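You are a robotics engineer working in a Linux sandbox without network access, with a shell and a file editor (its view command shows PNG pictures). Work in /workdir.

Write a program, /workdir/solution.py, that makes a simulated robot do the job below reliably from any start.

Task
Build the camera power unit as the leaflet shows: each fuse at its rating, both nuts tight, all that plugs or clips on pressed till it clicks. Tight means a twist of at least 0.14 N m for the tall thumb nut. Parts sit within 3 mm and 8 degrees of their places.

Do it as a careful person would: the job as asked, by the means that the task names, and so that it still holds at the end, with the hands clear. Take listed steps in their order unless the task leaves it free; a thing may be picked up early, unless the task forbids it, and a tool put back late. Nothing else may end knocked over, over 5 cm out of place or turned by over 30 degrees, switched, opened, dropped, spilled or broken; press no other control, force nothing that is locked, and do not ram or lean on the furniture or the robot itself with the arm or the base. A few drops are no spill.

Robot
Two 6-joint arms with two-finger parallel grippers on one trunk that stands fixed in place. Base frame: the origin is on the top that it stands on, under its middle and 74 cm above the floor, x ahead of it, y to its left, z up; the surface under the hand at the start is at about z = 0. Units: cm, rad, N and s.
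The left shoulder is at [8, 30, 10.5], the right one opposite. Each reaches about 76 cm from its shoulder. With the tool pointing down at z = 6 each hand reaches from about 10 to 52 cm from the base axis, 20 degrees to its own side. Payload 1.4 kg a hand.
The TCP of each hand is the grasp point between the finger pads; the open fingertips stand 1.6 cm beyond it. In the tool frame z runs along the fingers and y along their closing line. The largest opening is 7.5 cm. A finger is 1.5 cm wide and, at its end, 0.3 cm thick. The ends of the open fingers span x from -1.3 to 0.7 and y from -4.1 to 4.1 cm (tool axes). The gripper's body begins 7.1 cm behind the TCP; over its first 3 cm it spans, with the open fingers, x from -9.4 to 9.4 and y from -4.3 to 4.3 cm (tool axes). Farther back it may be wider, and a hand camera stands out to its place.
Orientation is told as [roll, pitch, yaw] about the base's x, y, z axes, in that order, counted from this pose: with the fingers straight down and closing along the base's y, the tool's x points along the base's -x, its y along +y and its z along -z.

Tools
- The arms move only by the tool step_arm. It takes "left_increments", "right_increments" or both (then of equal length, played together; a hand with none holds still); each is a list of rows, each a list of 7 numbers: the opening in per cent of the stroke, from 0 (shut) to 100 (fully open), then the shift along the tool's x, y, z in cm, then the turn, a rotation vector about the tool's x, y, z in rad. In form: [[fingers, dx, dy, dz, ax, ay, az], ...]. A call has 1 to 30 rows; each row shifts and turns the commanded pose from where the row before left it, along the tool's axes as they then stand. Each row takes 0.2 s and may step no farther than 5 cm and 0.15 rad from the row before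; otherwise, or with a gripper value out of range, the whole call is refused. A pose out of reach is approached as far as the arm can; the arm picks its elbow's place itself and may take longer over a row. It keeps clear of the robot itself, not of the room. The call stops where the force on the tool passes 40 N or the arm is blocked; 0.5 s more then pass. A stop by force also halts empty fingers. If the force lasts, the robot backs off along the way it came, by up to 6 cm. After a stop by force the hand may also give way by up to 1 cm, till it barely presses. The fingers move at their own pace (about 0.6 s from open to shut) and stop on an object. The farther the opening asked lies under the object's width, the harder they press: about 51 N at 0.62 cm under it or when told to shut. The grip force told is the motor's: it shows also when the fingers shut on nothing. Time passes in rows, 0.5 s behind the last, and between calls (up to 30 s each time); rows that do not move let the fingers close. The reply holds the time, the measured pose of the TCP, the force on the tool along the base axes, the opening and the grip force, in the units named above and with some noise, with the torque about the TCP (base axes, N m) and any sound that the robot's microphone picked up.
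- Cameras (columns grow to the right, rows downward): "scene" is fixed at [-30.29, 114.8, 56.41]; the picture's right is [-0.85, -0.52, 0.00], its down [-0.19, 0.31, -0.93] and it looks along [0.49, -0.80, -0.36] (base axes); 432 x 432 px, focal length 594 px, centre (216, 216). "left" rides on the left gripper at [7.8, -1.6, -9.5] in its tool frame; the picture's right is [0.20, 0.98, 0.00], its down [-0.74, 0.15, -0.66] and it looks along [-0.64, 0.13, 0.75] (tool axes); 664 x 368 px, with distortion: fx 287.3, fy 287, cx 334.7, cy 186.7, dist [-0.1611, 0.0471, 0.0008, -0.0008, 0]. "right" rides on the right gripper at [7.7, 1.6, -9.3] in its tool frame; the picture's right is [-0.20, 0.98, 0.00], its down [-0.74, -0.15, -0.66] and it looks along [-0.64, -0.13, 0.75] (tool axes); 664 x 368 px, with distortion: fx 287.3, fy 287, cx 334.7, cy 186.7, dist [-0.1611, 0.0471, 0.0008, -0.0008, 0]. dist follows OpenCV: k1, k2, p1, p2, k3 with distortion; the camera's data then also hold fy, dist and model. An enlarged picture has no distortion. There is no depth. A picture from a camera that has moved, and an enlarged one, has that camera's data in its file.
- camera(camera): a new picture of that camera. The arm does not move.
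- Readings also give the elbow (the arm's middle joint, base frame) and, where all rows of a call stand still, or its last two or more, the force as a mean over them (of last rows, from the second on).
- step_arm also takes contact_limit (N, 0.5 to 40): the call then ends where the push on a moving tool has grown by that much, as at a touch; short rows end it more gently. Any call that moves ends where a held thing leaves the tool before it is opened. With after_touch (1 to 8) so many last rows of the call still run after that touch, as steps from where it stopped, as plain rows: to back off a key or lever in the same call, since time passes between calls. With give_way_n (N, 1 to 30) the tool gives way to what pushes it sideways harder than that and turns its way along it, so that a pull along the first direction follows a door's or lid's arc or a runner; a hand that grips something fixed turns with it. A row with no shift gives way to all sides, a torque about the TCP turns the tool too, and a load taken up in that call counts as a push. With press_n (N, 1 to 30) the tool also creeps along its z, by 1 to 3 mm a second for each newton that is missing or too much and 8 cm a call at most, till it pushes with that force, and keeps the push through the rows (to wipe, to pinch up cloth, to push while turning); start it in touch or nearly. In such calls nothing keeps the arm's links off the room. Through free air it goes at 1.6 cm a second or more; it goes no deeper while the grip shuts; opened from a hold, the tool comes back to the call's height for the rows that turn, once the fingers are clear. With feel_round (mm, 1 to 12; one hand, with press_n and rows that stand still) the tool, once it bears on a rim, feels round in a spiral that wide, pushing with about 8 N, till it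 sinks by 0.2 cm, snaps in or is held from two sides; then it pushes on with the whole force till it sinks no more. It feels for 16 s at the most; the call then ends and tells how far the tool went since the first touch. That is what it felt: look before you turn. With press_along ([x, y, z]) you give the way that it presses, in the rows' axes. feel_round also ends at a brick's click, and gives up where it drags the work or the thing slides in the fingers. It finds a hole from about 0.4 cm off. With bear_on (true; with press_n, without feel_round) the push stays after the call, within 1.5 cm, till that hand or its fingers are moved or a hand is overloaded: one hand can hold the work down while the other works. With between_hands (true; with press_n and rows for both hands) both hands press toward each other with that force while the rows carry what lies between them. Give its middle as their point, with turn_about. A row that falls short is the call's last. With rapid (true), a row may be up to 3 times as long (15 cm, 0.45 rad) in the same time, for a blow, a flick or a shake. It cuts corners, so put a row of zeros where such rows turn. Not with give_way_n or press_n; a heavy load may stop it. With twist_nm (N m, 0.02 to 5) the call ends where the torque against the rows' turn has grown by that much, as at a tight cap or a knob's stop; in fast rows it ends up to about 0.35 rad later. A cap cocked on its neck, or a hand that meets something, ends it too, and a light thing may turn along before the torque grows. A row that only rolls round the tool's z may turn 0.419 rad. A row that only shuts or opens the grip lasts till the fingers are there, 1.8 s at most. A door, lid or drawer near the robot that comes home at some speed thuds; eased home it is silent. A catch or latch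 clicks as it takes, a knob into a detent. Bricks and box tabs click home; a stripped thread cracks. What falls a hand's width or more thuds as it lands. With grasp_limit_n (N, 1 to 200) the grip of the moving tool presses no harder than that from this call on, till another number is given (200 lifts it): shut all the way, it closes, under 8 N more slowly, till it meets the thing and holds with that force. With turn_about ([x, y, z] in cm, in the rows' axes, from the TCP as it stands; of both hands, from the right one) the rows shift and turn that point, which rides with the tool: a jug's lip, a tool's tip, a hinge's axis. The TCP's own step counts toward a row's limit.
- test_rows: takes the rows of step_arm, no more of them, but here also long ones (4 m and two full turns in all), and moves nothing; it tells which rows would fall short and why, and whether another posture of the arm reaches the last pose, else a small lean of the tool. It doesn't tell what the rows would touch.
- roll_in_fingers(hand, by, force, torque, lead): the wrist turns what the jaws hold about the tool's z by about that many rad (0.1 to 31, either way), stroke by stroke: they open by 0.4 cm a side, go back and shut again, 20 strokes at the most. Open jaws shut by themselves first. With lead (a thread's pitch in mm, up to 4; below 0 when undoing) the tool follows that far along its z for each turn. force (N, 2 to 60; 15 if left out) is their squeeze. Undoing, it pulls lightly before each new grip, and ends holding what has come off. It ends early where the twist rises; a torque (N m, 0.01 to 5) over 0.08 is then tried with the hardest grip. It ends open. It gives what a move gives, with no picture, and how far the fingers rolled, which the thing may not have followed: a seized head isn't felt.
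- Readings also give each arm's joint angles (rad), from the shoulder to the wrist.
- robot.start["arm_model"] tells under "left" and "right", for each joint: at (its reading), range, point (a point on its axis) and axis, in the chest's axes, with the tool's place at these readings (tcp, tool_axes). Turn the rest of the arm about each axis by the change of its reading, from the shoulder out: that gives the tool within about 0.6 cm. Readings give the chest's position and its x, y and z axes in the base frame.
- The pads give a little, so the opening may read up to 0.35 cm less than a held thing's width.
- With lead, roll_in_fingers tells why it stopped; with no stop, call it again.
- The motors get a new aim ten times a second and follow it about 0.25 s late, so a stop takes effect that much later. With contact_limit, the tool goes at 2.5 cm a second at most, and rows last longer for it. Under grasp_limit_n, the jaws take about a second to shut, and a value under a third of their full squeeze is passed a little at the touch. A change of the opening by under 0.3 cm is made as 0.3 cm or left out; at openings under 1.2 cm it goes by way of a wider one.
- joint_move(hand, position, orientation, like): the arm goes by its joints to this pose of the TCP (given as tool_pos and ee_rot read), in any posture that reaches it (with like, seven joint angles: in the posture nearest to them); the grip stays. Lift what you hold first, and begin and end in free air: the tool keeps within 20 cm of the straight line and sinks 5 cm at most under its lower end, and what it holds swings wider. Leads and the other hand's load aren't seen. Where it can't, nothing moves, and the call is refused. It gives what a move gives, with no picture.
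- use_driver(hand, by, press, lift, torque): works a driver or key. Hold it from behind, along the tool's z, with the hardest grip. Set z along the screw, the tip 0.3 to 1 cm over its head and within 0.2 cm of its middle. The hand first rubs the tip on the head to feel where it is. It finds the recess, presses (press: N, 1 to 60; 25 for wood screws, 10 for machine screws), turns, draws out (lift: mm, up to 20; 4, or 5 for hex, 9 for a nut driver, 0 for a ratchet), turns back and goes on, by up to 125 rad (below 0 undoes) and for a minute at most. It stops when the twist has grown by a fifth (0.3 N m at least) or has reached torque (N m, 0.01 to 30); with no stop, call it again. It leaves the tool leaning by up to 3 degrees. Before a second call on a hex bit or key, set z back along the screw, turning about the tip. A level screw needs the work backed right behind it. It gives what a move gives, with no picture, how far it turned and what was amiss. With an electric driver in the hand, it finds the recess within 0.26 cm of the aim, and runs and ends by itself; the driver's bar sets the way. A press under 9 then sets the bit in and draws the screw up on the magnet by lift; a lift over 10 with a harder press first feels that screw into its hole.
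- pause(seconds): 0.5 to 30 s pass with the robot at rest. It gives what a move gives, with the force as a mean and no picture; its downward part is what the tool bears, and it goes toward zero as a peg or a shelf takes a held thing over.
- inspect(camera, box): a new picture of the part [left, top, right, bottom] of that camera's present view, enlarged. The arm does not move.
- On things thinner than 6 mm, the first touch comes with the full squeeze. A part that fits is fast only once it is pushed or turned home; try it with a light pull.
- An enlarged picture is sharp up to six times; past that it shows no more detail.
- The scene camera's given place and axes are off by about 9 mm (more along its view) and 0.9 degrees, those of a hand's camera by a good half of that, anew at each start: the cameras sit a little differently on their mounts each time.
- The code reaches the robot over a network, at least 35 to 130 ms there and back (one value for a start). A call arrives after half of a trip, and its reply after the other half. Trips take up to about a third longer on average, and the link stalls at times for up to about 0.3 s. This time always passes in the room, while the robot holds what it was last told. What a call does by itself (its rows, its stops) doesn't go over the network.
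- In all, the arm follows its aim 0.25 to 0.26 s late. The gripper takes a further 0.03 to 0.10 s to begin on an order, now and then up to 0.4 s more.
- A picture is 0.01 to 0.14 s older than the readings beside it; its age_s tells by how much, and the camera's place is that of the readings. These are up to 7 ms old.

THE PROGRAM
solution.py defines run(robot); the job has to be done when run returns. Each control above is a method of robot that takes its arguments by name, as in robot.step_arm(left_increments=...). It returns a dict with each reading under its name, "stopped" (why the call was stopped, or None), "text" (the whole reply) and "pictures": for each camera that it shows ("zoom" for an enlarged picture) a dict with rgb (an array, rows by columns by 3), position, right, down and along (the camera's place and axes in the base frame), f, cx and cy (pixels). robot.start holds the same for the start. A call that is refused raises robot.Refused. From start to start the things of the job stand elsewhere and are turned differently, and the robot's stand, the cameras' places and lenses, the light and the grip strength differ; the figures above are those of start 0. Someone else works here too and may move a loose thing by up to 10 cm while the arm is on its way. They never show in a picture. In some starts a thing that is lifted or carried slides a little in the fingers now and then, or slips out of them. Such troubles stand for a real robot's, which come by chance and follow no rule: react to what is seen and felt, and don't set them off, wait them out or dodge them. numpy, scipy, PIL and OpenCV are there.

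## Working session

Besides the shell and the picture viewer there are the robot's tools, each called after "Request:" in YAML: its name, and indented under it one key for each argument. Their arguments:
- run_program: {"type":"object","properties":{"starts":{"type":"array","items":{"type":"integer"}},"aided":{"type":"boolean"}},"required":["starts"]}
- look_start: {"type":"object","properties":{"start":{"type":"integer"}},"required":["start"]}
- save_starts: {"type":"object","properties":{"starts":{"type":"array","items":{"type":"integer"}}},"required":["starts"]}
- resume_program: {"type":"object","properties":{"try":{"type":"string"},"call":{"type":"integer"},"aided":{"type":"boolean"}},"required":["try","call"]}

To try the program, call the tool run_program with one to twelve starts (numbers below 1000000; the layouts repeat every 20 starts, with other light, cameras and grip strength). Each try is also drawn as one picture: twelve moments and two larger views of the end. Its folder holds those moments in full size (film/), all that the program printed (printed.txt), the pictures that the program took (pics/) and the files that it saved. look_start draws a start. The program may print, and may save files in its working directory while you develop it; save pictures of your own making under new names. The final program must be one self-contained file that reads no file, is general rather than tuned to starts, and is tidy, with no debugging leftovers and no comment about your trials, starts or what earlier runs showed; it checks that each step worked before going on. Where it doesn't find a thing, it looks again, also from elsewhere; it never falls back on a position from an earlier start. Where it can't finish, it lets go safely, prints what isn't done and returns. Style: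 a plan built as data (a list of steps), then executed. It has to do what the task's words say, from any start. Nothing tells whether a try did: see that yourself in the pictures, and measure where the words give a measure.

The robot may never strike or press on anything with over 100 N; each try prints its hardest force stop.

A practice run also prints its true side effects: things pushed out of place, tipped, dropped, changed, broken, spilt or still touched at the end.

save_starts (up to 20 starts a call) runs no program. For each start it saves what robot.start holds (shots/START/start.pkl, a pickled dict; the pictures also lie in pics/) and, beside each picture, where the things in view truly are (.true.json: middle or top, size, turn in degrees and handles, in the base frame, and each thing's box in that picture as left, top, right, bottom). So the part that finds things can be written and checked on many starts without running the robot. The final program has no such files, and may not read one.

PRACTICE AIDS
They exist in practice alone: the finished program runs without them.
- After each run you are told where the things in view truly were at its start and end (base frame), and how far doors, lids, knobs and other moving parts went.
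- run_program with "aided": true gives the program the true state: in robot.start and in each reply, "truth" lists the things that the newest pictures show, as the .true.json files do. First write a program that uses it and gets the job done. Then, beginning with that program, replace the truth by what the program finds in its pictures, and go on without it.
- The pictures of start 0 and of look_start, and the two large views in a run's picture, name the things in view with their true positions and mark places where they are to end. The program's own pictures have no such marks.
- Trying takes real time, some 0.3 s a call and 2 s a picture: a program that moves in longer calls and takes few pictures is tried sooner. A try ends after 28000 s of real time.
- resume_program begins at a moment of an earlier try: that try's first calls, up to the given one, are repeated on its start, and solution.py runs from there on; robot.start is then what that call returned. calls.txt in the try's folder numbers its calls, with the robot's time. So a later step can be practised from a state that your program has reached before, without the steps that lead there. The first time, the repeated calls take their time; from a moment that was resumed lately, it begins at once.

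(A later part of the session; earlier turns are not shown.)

```bash
cd /workdir/dev; sed -n '520,1010p' tidy.py | cut -c1-220
```

```text
        return self

    def project(self, points):
        p = apply(inv(self.at), points)
        return p[..., :2] / np.maximum(p[..., 2:], 1e-3) * self.f + self.centre

    def rays(self, pixels):
        p = (np.asarray(pixels, float) - self.centre) / self.f
        return unit(np.concatenate([p, np.ones_like(p[..., :1])], -1)) @ self.at[:3, :3].T

    def on_level(self, pixels, z):
        rays = self.rays(pixels)
        return self.eye + rays * ((z - self.eye[2]) / np.minimum(rays[..., 2:], -1e-3))

    def holds(self, pixels):
        u, v = np.clip(np.rint(pixels), 0, self.size - 1).astype(int).T
        return self.valid[v, u].T > 0

    def colours(self, pixels, blur=0.0):
        image = cv2.GaussianBlur(self.rgb, (0, 0), blur) if blur else self.rgb
        p = np.float32(pixels)
        if p.ndim == 2:
            return self.colours(p[:, None], blur)[:, 0]
        return cv2.remap(image, p[..., 0], p[..., 1], cv2.INTER_LINEAR, borderMode=cv2.BORDER_REPLICATE)


def shaded(colour, normal):
    return colour * (0.54 + 0.46 * np.clip(normal[:, 2:], -0.4, 1))


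def likeness(seen, expected):
    """How well a colour in the picture agrees with the model's, from 0 to 1."""
    a, b = seen.sum(-1, keepdims=True) + 45, expected.sum(-1, keepdims=True) + 45
    hue = (((seen + 15) / a - (expected + 15) / b) ** 2).sum(-1)
    return np.exp(-hue / (2 * 0.11 ** 2) - np.log(a / b)[..., 0] ** 2 / (2 * 0.6 ** 2))


class Edges:
    """Points on the edges of a body that a view should show, with the colours on their two sides."""

    def __init__(self, view, body, at, scene, count):
        eye = apply(inv(at), view.eye)
        facing = body.sides[..., :3] @ eye + body.sides[..., 3] > 0
        outline = facing[:, 0] != facing[:, 1]
        edge = np.flatnonzero(outline | (facing[:, 0] & (body.bend < 0.85)))
        a, b = body.ends[edge, 0], body.ends[edge, 1]
        length = np.linalg.norm(b - a, axis=1)
        pixel = max(norm(np.clip(eye, body.low, body.high) - eye), 3) / view.f
        self.finest = float(np.clip(0.016 / pixel, 1, 3))
        for _ in range(2):
            run = np.cumsum(length)
            marks = np.arange(1.5 * pixel, run[-1], max(3 * pixel, run[-1] / (30 * count)))
            k = np.searchsorted(run, marks)
            share = 1 - (run[k] - marks) / length[k]
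            points = a[k] + (b - a)[k] * share[:, None]
            pixels = view.project(apply(at, points))
            keep = np.flatnonzero(view.holds(pixels))
            if len(keep) == 0:
                break
            length = length * np.isin(np.arange(len(length)), k[keep]) + 1e-9
        keep = keep[::max(1, round(len(keep) / (3 * count)))]
        k, share, points, pixels = k[keep], share[keep], points[keep], pixels[keep]
        along = view.project(apply(at, points + 0.01 * unit(b - a)[k])) - pixels
        across = unit(along) @ [[0, 1], [-1, 0]]
        rays = view.rays(np.vstack([pixels, pixels - 2 * across, pixels + 2 * across]))
        reach, normal, colour, which = (x.reshape(3, len(k), *x.shape[1:])
                                        for x in cast([(body, at), *scene], view.eye, rays))
        distance = np.linalg.norm(points - eye, axis=1)
        reach = np.minimum(reach, 1e3)
        sides = np.stack([shaded(colour[1], normal[1]), shaded(colour[2], normal[2])], 1)
        differ = (np.abs(colour[1] - colour[2]).sum(1) > 20) | ((normal[1] * normal[2]).sum(1) < 0.85)
        covered = ((which[1:] > 0) & (reach[1:] < distance - 0.3)).any(0)
        keep = (reach[0] > distance - 0.03) & differ & ~covered & (which[1:] == 0).any(0)
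        self.view, self.edge, self.share = view, edge[k][keep], share[keep]
        corner = body.sides[self.edge, :, :3].sum(1)
        bulge = unit(np.cross((b - a)[k], points - eye)[keep])
        bulge = np.where(outline[self.edge, None], bulge * np.sign((bulge * corner).sum(1, keepdims=True)), unit(corner))
        self.points = points[keep] + body.rounding[self.edge, None] * (bulge - corner / (1 + body.bend[self.edge, None]))
        self.pixels, self.across = view.project(apply(at, self.points)), across[keep]
        self.sides, self.known = sides[keep], ((which[1:] >= 0) & (colour[1:] != BRASS).any(2)).T[keep]
        local = inv(view.at) @ at
        p = apply(local, self.points)
        self.gradient = np.c_[self.across, -(self.across * p[:, :2]).sum(1) / p[:, 2]] * view.f / p[:, 2:] @ local[:3, :3]
        self.jacobian = np.c_[self.gradient, np.cross(self.points, self.gradient)]

    def search(self, pace):
        """Rate the places across each edge point, pace pixels apart; gives the ratings and the exact places."""
        steps = np.arange(-SEARCH - 2, SEARCH + 3) * pace
        line = self.pixels[:, None] + steps[:, None] * self.across[:, None]
        along = (self.across @ [[0, 1], [-1, 0]])[:, None] * pace
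        seen = self.view.colours(np.vstack([line - along, line, line + along]), 0.5 * pace)
        seen = seen.reshape(3, len(line), len(steps), 3).mean(0)
        slope = np.linalg.norm(seen[:, 2:] - seen[:, :-2], axis=2)
        before, after = seen[:, :-4], seen[:, 4:]
        low, mid, high = slope[:, :-2], slope[:, 1:-1], slope[:, 2:]
        contrast = mid / (30 + np.linalg.norm(before + after, axis=2) / 2)
        rating = (mid >= low) * (mid > high) * contrast ** 2 / (contrast ** 2 + 0.07 ** 2)
        for side, colour in enumerate((before, after)):
            rating *= np.where(self.known[:, side, None], 0.05 + 0.95 * likeness(colour, self.sides[:, side, None]), 0.85)
        change = self.sides[:, 1] - self.sides[:, 0]
        sure = self.known.all(1) & (np.linalg.norm(change, axis=1) > 0.2 * np.linalg.norm(self.sides, axis=2).max(1))
        agree = (unit(after - before) * unit(change)[:, None]).sum(2)
        rating *= np.where(sure[:, None], np.clip(0.55 + 0.6 * agree, 0.05, 1), 0.8)
        rating *= self.view.holds(line[:, 2:-2])
        exact = np.clip((high - low) / np.maximum(2 * (2 * mid - low - high), 1e-6), -0.5, 0.5)
        return rating, (steps[2:-2] + exact * pace)


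class Fit:
    """A pose found in pictures: how well it is supported (0 to 1), by how many points, and its covariance."""

    def __init__(self, at, support=0.0, count=0, spread=None):
        self.at, self.support, self.count, self.spread = at, support, count, spread


def best_step(jacobian, rating, pace, spread, offset):
    """Search the steps that the spread allows for the one that lays most edge points on edges."""
    thin = slice(None, None, max(1, len(rating) // 200))
    jacobian, rating = jacobian[thin] / pace[thin, None], rating[thin].astype(np.float32)
    mean, cov, information = -offset, spread, np.linalg.inv(spread)
    rows = np.arange(len(rating))[:, None]
    for width in (1.6, 1.3, 1.0, 0.8):
        kernel = np.exp(-np.arange(-4, 5) ** 2 / (2 * width ** 2))
        padded = np.pad(rating, ((0, 0), (5, 5)))
        soft = np.max([np.roll(padded, k - 4, 1) * w for k, w in enumerate(kernel)], 0)
        steps = mean + RANDOM.standard_normal((900, 6)) @ np.linalg.cholesky(cov).T
        steps[0] = mean
        place = np.clip(np.rint(jacobian @ steps.T) + SEARCH + 5, 0, soft.shape[1] - 1).astype(int)
        merit = soft[rows, place].mean(0) - 0.003 * (((steps + offset) @ information) * (steps + offset)).sum(1)
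        best = steps[np.argsort(-merit)[:40]]
        mean, cov = best[:4].mean(0), np.cov(best.T) * 0.7 + cov * 0.02
    return mean


def fit(views, body, at, spread, scene=(), count=300):
    """Refine the pose of a body until its edges lie on those in the views; spread is the covariance of at."""
    first, information, cov, result = at, np.linalg.inv(spread), spread, Fit(at)
    for attempt in range(5):
        groups = [g for g in (Edges(v, body, at, [*scene, *v.own], count) for v in views) if len(g.points) > 5]
        if not groups:
            return Fit(first)
        paces = [np.clip(2.5 * np.sqrt(((g.jacobian @ cov) * g.jacobian).sum(1).mean()) / SEARCH, g.finest, 8) for g in groups]
        rating, place = (np.vstack(x) for x in zip(*(g.search(p) for g, p in zip(groups, paces))))
        jacobian = np.vstack([g.jacobian for g in groups])
        pace = np.concatenate([np.full(len(g.points), p) for g, p in zip(groups, paces)])
        offset = step_between(first, at)
        step = best_step(jacobian, rating, pace, spread, offset) if attempt == 0 else np.zeros(6)
        for width in (2.0, 1.5, 1.2, 0.9, 0.7, 0.6):
            miss = place - (jacobian @ step)[:, None]
            near = rating * np.exp(-miss ** 2 / (2 * (width * pace[:, None]) ** 2))
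            total = near.sum(1)
            weight = total / (total + 0.15) / pace ** 2 * min(1, 100 / len(pace))
            normal = (jacobian.T * weight) @ jacobian + information
            pull = jacobian.T @ (weight * (near * miss).sum(1) / (total + 1e-9))
            step = step + np.linalg.solve(normal, pull - information @ (offset + step))
        at, cov = nudged(at, step), np.linalg.inv(normal) * 9
        support = (rating * np.exp(-miss ** 2 / (2 * pace[:, None] ** 2))).max(1).mean()
        result = Fit(at, support, len(pace), cov / 9)
        if paces == [g.finest for g in groups] and np.abs(jacobian @ step / pace).mean() < 0.7:
            break
    return result


def spread_of(at, along, about, centre=(0, 0, 0), axes=np.eye(3)):
    """Covariance of a pose that is unsure by so much along the given axes and about a point of the body."""
    turn = at[:3, :3].T @ axes
    m = np.zeros((6, 6))
    m[:3, :3], m[3:, 3:] = turn * along, turn * about
    m[:3, 3:] = np.cross(centre, m[3:, 3:].T).T
    return m @ m.T


# ======================================================================== recognising a part in pictures

SIGHTLINES = spiral(200)


def paint_likeness(seen, paint, shade=0.95):
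    """How well a colour in the picture agrees with a paint in light, shade or gloss, from 0 to 1."""
    a, b = seen.sum(-1, keepdims=True) + 30, paint.sum(-1, keepdims=True) + 30
    tint, true_tint = (seen + 10) / a - 1 / 3, (paint + 10) / b - 1 / 3
    depth = np.clip((tint * true_tint).sum(-1, keepdims=True) / ((true_tint ** 2).sum(-1, keepdims=True) + 1e-6), 0.8, 1.25)
    hue = (((tint - depth * true_tint) / (0.04 + 8 / a)) ** 2).sum(-1)
    light = np.log(a / b)[..., 0]
    return np.exp(-hue / 2 - np.maximum(np.maximum(light - 0.15, -light - shade), 0) ** 2 / (2 * 0.25 ** 2))


def painted_share(view, body, at):
    """How much of a body at this pose shows its paint, be it in deep shade."""
    outline = view.project(apply(at, body.corners))
    pixels = np.stack(np.meshgrid(*np.linspace(outline.min(0), outline.max(0), 30).T), -1).reshape(-1, 2)
    _, _, paint, which = cast([(body, at), *view.own], view.eye, view.rays(pixels))
    shown = (which == 0) & view.holds(pixels)
    return paint_likeness(view.colours(pixels), paint, 1.6)[shown].sum() / (shown.sum() + 3)


def grown(image, by):
    return cv2.dilate(np.float32(image), np.ones((2 * by + 1,) * 2))


def as_expected(seen, paint, normal):
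    """How well a picture agrees with the painted faces that it should show, give or take a pixel."""
    return grown(paint_likeness(seen, paint, 0.95 - 0.6 * np.clip(normal[..., 2], 0, 1)), 1)


class Looks:
    """For each sightline: points spread over the faces of a body that show, and points on its edges that show."""

    FACES, EDGES = 60, 60

    def __init__(self, body):
        self.paints = np.unique([p.colour for p in body.pieces], axis=0)
        order = np.arange(6 * self.FACES * 4)
        disc = np.sqrt((order + 0.5) / len(order))[:, None] * np.c_[np.cos(GOLDEN * order), np.sin(GOLDEN * order)]
        faces, paint, area, edges, along = [], [], [], [], []
        for line in SIGHTLINES:
            away = 14 + 2 * body.radius
            view = View({"rgb": np.zeros((600, 600, 1)), "f": 280 * away / body.radius / 1.1, "cx": 300, "cy": 300},
                        pose(turn_onto(Z, -line), body.middle + away * line), 1)
            rays = view.rays(300 + 280 * disc)
            reach, _, colour = body.cast(view.eye, rays)
            hit = np.flatnonzero(np.isfinite(reach))
            area.append(len(hit) / len(order) * math.pi * (1.1 * body.radius) ** 2)
            hit = hit[np.linspace(0, len(hit) - 1, self.FACES).astype(int)]
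            faces.append(view.eye + rays[hit] * reach[hit, None])
            paint.append(np.abs(colour[hit, None] - self.paints).sum(2).argmin(1))
            shown = Edges(view, body, EYE, [], self.EDGES)
            some = np.linspace(0, len(shown.points) - 1, self.EDGES).astype(int)
            edges.append(shown.points[some])
            along.append(unit(np.diff(body.ends[shown.edge[some]], axis=1)[:, 0]))
        self.paint, self.area, self.along = np.array(paint), np.array(area), np.array(along, np.float32)
        self.points = np.float32(np.concatenate([faces, edges], 1) - body.middle)
        self.area /= self.area.mean()


looks = functools.lru_cache(None)(Looks)


class Clues:
    """A small picture centred on a place, as maps of what speaks for each paint and for edges of each direction."""

    SIZE, BINS = 160, 12

    def __init__(self, view, body, place, reach, scene):
        self.looks, self.eye = looks(body), view.eye
        self.turn = view.at[:3, :3] @ turn_onto(Z, unit(apply(inv(view.at), place)))
        self.scale = self.SIZE / 2 / (1.1 * body.radius + reach)
        self.f = self.scale * norm(place - view.eye)
        grid = np.stack(np.meshgrid(*[np.arange(self.SIZE) - self.SIZE / 2] * 2), -1) / self.f
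        rays = unit(np.dstack([grid, np.ones(grid.shape[:2])])) @ self.turn.T
        pixels = view.project(view.eye + rays)
        seen = view.colours(pixels, max(0.45 * view.f / self.f, 0.4))
        distance, normal, behind, which = (x.reshape(*seen.shape[:2], *x.shape[1:])
                                      for x in cast([*scene, *view.own], view.eye, rays.reshape(-1, 3)))
        hidden = (distance < norm(place - view.eye) - body.radius - reach) | ~view.holds(pixels.reshape(-1, 2)).reshape(which.shape)
        usual = as_expected(seen, behind, normal) * (which >= 0)
        self.paints = np.float32([np.where(hidden, 0, 1.3 * paint_likeness(seen, p) * (1 - 0.77 * usual) - 0.3)
                                  for p in self.looks.paints])
        level = cv2.GaussianBlur(np.linalg.norm(seen, axis=2), (0, 0), 1) + 30
        dx, dy = (cv2.Sobel(seen, -1, *d) / (4 * level[..., None]) for d in ((1, 0), (0, 1)))
        a, b = (dx * dx - dy * dy).sum(2), 2 * (dx * dy).sum(2)
        strength, heading = np.hypot(a, b), np.arctan2(b, a)
        strength = strength / (strength + 0.09 ** 2) * (cv2.dilate(np.uint8(hidden), np.ones((5, 5))) == 0)
        self.edges = np.float32([strength * np.exp(4 * (np.cos(heading - 2 * math.pi * k / self.BINS) - 1))
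                                 for k in range(self.BINS)])

    def soften(self, slack):
        """Make the maps forgive a pose that is off by about slack cm."""
        width = max(slack * self.scale, 0.7)
        disc = cv2.getStructuringElement(cv2.MORPH_ELLIPSE, (2 * int(width) + 1,) * 2)
        edges = [cv2.GaussianBlur(cv2.dilate(e, disc), (0, 0), 0.6 * width) for e in self.edges]
        usual = cv2.GaussianBlur(np.mean(edges, 0), (0, 0), 2 * width)
        self.maps = np.float32([*(e - 0.7 * usual for e in edges),
                                *(cv2.GaussianBlur(p, (0, 0), 0.5 * width) for p in self.paints)]).ravel()

    def pixels(self, local):
        return local[..., :2] / local[..., 2:] * np.float32(self.f)

    def rate(self, turns, middles):
        """The merit of each turn of the body with each of the places given for its middle."""
        middles = np.float32((middles - self.eye) @ self.turn)
        turns, anchor = np.float32(self.turn.T @ turns), middles.mean(1, keepdims=True)
        line = ((-anchor @ turns)[:, 0] @ np.float32(SIGHTLINES.T)).argmax(1)
        back, faces = turns.transpose(0, 2, 1), self.looks.FACES
        local = self.looks.points[line] @ back + anchor
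        along = self.looks.along[line] @ back
        along = along[..., :2] - local[:, faces:, :2] * (along[..., 2:] / local[:, faces:, 2:])
        bins = np.rint(np.arctan2(along[..., 0], -along[..., 1]) * (self.BINS / math.pi)).astype(int) % self.BINS
        spots = self.pixels(local) + self.SIZE / 2
        shifts = np.rint(self.pixels(middles) - self.pixels(anchor)).astype(np.int32) @ np.int32([1, self.SIZE])
        index = np.clip(np.rint(spots), 0, self.SIZE - 1).astype(np.int32) @ np.int32([1, self.SIZE])
        index += np.c_[self.BINS + self.looks.paint[line], bins] * self.SIZE ** 2
        found = self.maps.take(index[:, None] + shifts[..., None], mode="clip")
        size = self.looks.area[line, None]
        return found[..., :faces].mean(2) * size + 1.6 * found[..., faces:].mean(2) * size ** 0.3


def improve(clues, body, at, along, about, rounds=3):
    """Try poses about at, closer and closer; gives the best merit and its pose."""
    turn, middle, cov = at[:3, :3], apply(at, body.middle), np.diag(np.r_[[along] * 3, [about] * 3] ** 2)
    for _ in range(rounds):
        steps = RANDOM.standard_normal((250, 6)) @ np.linalg.cholesky(cov).T
        steps[0] = 0
        turns = Rotation.from_rotvec(steps[:, 3:]).as_matrix() @ turn
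        merit = np.mean([c.rate(turns, middle + steps[:, None, :3])[:, 0] for c in clues], 0)
        best = steps[np.argsort(-merit)[:16]]
        step, cov = best[:4].mean(0), 0.8 * np.cov(best.T) + 0.1 * cov
        turn, middle = rot(step[3:]) @ turn, middle + step[:3]
    return merit.max(), pose(turn, middle) @ shift(-body.middle)


def guesses(clues, body, turns, place, reach, relief, seeds=(), alike=EYE[None]):
    """The likeliest different poses of a body that lies within reach of a place, each with its merit."""
    slack = 0.05 + 0.06 * body.radius
    line = np.arange(-int(reach / slack / 2), int(reach / slack / 2) + 1) * 2 * slack
    offsets = np.array([(x, y, 0) for x in line for y in line if math.hypot(x, y) <= reach + slack]) + place * (1, 1, 0)
    for c in clues:
        c.soften(slack)
    skin, found = body.outline(body.radius / 2.5) - body.middle, []
    for some in np.array_split(turns, len(turns) * len(offsets) // 20000 + 1):
        points = skin @ some.transpose(0, 2, 1)
        points = np.take_along_axis(points, np.argsort(points[..., 2:], 1)[:, :24], 1)
        middles = np.tile(offsets, (len(some), 1, 1))
        middles[..., 2] = (relief.height(points[:, None] + offsets[:, None]) - points[:, None, :, 2]).max(2)
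        merit = np.mean([c.rate(some, middles) for c in clues], 0)
        found += [(m.max(), pose(turn, at[m.argmax()])) for m, turn, at in zip(merit, some, middles)]
    found = [(merit, at @ shift(-body.middle)) for merit, at in distinct(found, alike, 20)] + [(0, at) for at in seeds]
    for keep, share in ((8, 1.0), (8, 0.4)):
        for c in clues:
            c.soften(slack * share * 0.7)
        found = distinct([improve(clues, body, at, 1.3 * slack * share, 0.12 * share) for _, at in found], alike, keep)
    return found


def distinct(found, alike, count):
    """The best of these (merit, pose) whose poses are clearly turned against each other."""
    chosen, turns = [], np.zeros((0, 9))
    for merit, at in sorted(found, key=lambda f: -f[0]):
        if len(chosen) < count and (turns @ at[:3, :3].ravel() < 2.75).all():
            chosen.append((merit, at))
            turns = np.vstack([turns, (at @ alike)[:, :3, :3].reshape(-1, 9)])
    return chosen


# ======================================================================== reading the ratings on the circuit board

LABEL_X, LABEL_ASIDE, LABEL_SCALE = -3.55, 0.17, 30
# width and strokes of each character, in hundredths of its height
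GLYPHS = {"0": (68, [(34, 92), (14, 78), (10, 50), (14, 22), (34, 8), (54, 22), (58, 50), (54, 78), (34, 92)]),
          "1": (70, [(10, 76), (36, 92), (36, 8), (8, 8), (62, 8)]),
          "2": (68, [(8, 74), (18, 89), (36, 92), (54, 85), (57, 66), (42, 44), (12, 16), (9, 8), (62, 8)]),
          "3": (68, [(8, 77), (22, 91), (42, 92), (56, 76), (48, 57), (28, 52), (48, 48), (60, 28), (45, 8), (22, 8), (7, 24)]),
          "5": (68, [(58, 92), (16, 92), (13, 50), (34, 60), (54, 52), (60, 30), (45, 8), (22, 8), (8, 22)]),
          " ": (42, []), "A": (94, [(10, 4), (47, 94), (84, 4), (73, 31), (21, 31)])}


def printed(text):
    """A picture of a label, 2 cm wide."""
    width, canvas = sum(GLYPHS[c][0] for c in text), np.zeros((140, 240), np.float32)
    scale, left = 204 / width, 0
    for character in text:
        if GLYPHS[character][1]:
            line = (np.array(GLYPHS[character][1]) + (left - width / 2, -50)) * (scale, -scale) + (120, 70)
            cv2.polylines(canvas, [np.int32(np.rint(line))], False, 1.0, round(17 * scale))
        left += GLYPHS[character][0]
    return cv2.GaussianBlur(cv2.resize(canvas, None, None, LABEL_SCALE / 100, LABEL_SCALE / 100, cv2.INTER_AREA), (0, 0), 1)


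def label_matches(view, y, ratings):
    """How well the label of the row at y agrees with each of the ratings."""
    down, right = np.mgrid[-1:1:1 / LABEL_SCALE, -1.5:1.5:1 / LABEL_SCALE]
    points = np.dstack([LABEL_X - down, y + LABEL_ASIDE - right, np.full(down.shape, PCB_TOP)])
    whiteness = view.colours(view.project(points))[..., 0].copy()
    return [cv2.matchTemplate(whiteness, printed(f"{amps} A"), cv2.TM_CCOEFF_NORMED).max() for amps in ratings]


# ======================================================================== the arms

SHOULDER, UPPER_ARM, FOREARM, FOREARM_BEND, WRIST, HAND, HAND_OFFSET = 2.0, 26.4, 25.224, 0.2402, 7.4, 16.62, 4.4
STROKE = 7.5


class Trouble(Exception):
    """A step did not go as it should."""


def forward(q):
    """Tool poses for joint angles, from the middle of the shoulder; also a point and the axis of each joint."""
    swing, lift, bend, nod, wag, roll = np.moveaxis(q, -1, 0)[..., None]
    out, side = np.cos(swing) * X + np.sin(swing) * Y, np.cos(swing) * Y - np.sin(swing) * X

    def link(pitch):
        return out * np.sin(pitch) + Z * np.cos(pitch)

    elbow = SHOULDER * out + UPPER_ARM * link(lift)
    wrist = elbow + FOREARM * link(lift + bend - FOREARM_BEND)
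    ahead, back = link(lift + bend + nod), link(lift + bend + nod + math.pi / 2)
    hub = wrist + WRIST * ahead
    z, across = ahead * np.cos(wag) + side * np.sin(wag), side * np.cos(wag) - ahead * np.sin(wag)
    x, y = back * np.cos(roll) + across * np.sin(roll), across * np.cos(roll) - back * np.sin(roll)
    tools = poses(np.stack([x, y, z], -1), hub + HAND * z + HAND_OFFSET * x)
    points = np.stack([0 * out, SHOULDER * out, elbow, wrist, hub, hub], -2)
    return tools, points, np.stack([0 * out + Z, side, side, side, -back, z], -2)


def backward(tools):
    """Joint angles for tool poses; an arm that is too short for one is stretched out straight."""
    x, z = tools[..., :3, 0], tools[..., :3, 2]
    hub = tools[..., :3, 3] - HAND * z - HAND_OFFSET * x
    swing = np.arctan2(hub[..., 1:2], hub[..., :1])
    out, side = np.cos(swing) * X + np.sin(swing) * Y, np.cos(swing) * Y - np.sin(swing) * X

    def dot(a, b):
        return (a * b).sum(-1, keepdims=True)

    wag, pitch = np.arcsin(np.clip(dot(z, side), -1, 1)), np.arctan2(dot(z, out), z[..., 2:]) % (2 * math.pi)
    ahead, back = out * np.sin(pitch) + Z * np.cos(pitch), out * np.cos(pitch) - Z * np.sin(pitch)
    u, v = dot(hub - WRIST * ahead, out) - SHOULDER, (hub - WRIST * ahead)[..., 2:]
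    cosine = (u * u + v * v - UPPER_ARM ** 2 - FOREARM ** 2) / (2 * UPPER_ARM * FOREARM)
    knee = np.arccos(np.clip(cosine, -1, 1))
    lift = np.arctan2(u, v) - np.arctan2(FOREARM * np.sin(knee), UPPER_ARM + FOREARM * np.cos(knee))
    bend = knee + FOREARM_BEND
    roll = np.arctan2(dot(x, side * np.cos(wag) - ahead * np.sin(wag)), dot(x, back))
    return np.concatenate([swing, lift, bend, pitch - lift - bend, wag, roll], -1)


def camera_pose(picture):
    u, _, v = np.linalg.svd(np.c_[picture["right"], picture["down"], picture["along"]])
    return pose(u @ v, picture["position"])


class Linkage:
    """Where an arm's camera and fingers truly are for its readings, learnt from sightings of the bench."""

    # foot (6), zeros of the joints (6), their sag (6), camera mount (6)
    DOUBT = np.r_[5, 5, 0.4, 0.012, 0.012, 0.1, 0.001, [0.05] * 5, 0.001, [0.02] * 5, [0.6] * 3, [0.015] * 3]
    PLAY = np.diag(np.r_[[0.09] * 3, [0.003] * 3] ** 2)

    def __init__(self, foot, mount):
        self.foot, self.given_mount = foot, mount
        self.errors, self.spread = np.zeros(24), np.diag(self.DOUBT ** 2)
        self.sightings, self.seen_mount = [], None

    def wrist_to_camera(self, errors):
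        return nudged(self.given_mount, errors[18:])

    @property
    def mount(self):
        """The camera's pose with respect to the fingers."""
        return self.wrist_to_camera(self.errors) if self.seen_mount is None else self.seen_mount

    @staticmethod
    def misreading(q, errors):
        tools, points, axes = forward(q)
        lever = np.cross(axes, tools[..., None, :3, 3] - points)[..., 2] / -30
        return errors[6:12] + errors[12:18] * lever

    def shape(self, q, errors=None):
        """The true poses of the camera and the places of the joints."""
        errors = self.errors if errors is None else errors
        tools, points, _ = forward(q + self.misreading(q, errors))
        foot = nudged(self.foot, errors[:6])
        return foot @ tools @ self.wrist_to_camera(errors), apply(foot, points)

    def tools(self, q):
        return self.shape(q)[0] @ inv(self.mount)

    def joints(self, tools):
        true = backward(inv(nudged(self.foot, self.errors[:6])) @ tools @ (self.mount @ inv(self.wrist_to_camera(self.errors))))
        return true - self.misreading(true - self.errors[6:12], self.errors)

    def camera_spread(self, q):
        """How unsure the camera's pose is, as a step along the bench's axes."""
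        undo = inv(self.shape(q)[0])
        slope = np.array([small_steps(self.shape(q, e)[0] @ undo) for e in self.errors + 1e-4 * np.eye(24)]).T / 1e-4
        to_bench = adjoint(inv(undo))
        return slope @ self.spread @ slope.T + to_bench @ self.PLAY @ to_bench.T

    def misfits(self, errors):
        q, undo, weight = map(np.array, zip(*self.sightings))
        return (weight @ small_steps(self.shape(q, errors)[0] @ undo)[..., None])[..., 0]

    def learn(self, q, camera, spread):
        weight = np.linalg.cholesky(np.linalg.inv(spread + adjoint(camera) @ self.PLAY @ adjoint(camera).T)).T
        self.sightings.append((q, inv(camera), weight))
        for attempt in range(4):
            misfit = self.misfits(self.errors)
            slope = np.array([self.misfits(e) - misfit for e in self.errors + 1e-5 * np.eye(24)]) / 1e-5
            trust = 1 / np.sqrt(1 + (misfit ** 2).sum(1, keepdims=True) / 30) if attempt > 1 else 1
            slope, misfit = (slope * trust).reshape(24, -1), (misfit * trust).ravel()
            self.spread = np.linalg.inv(slope @ slope.T + np.diag(self.DOUBT ** -2.0))
```

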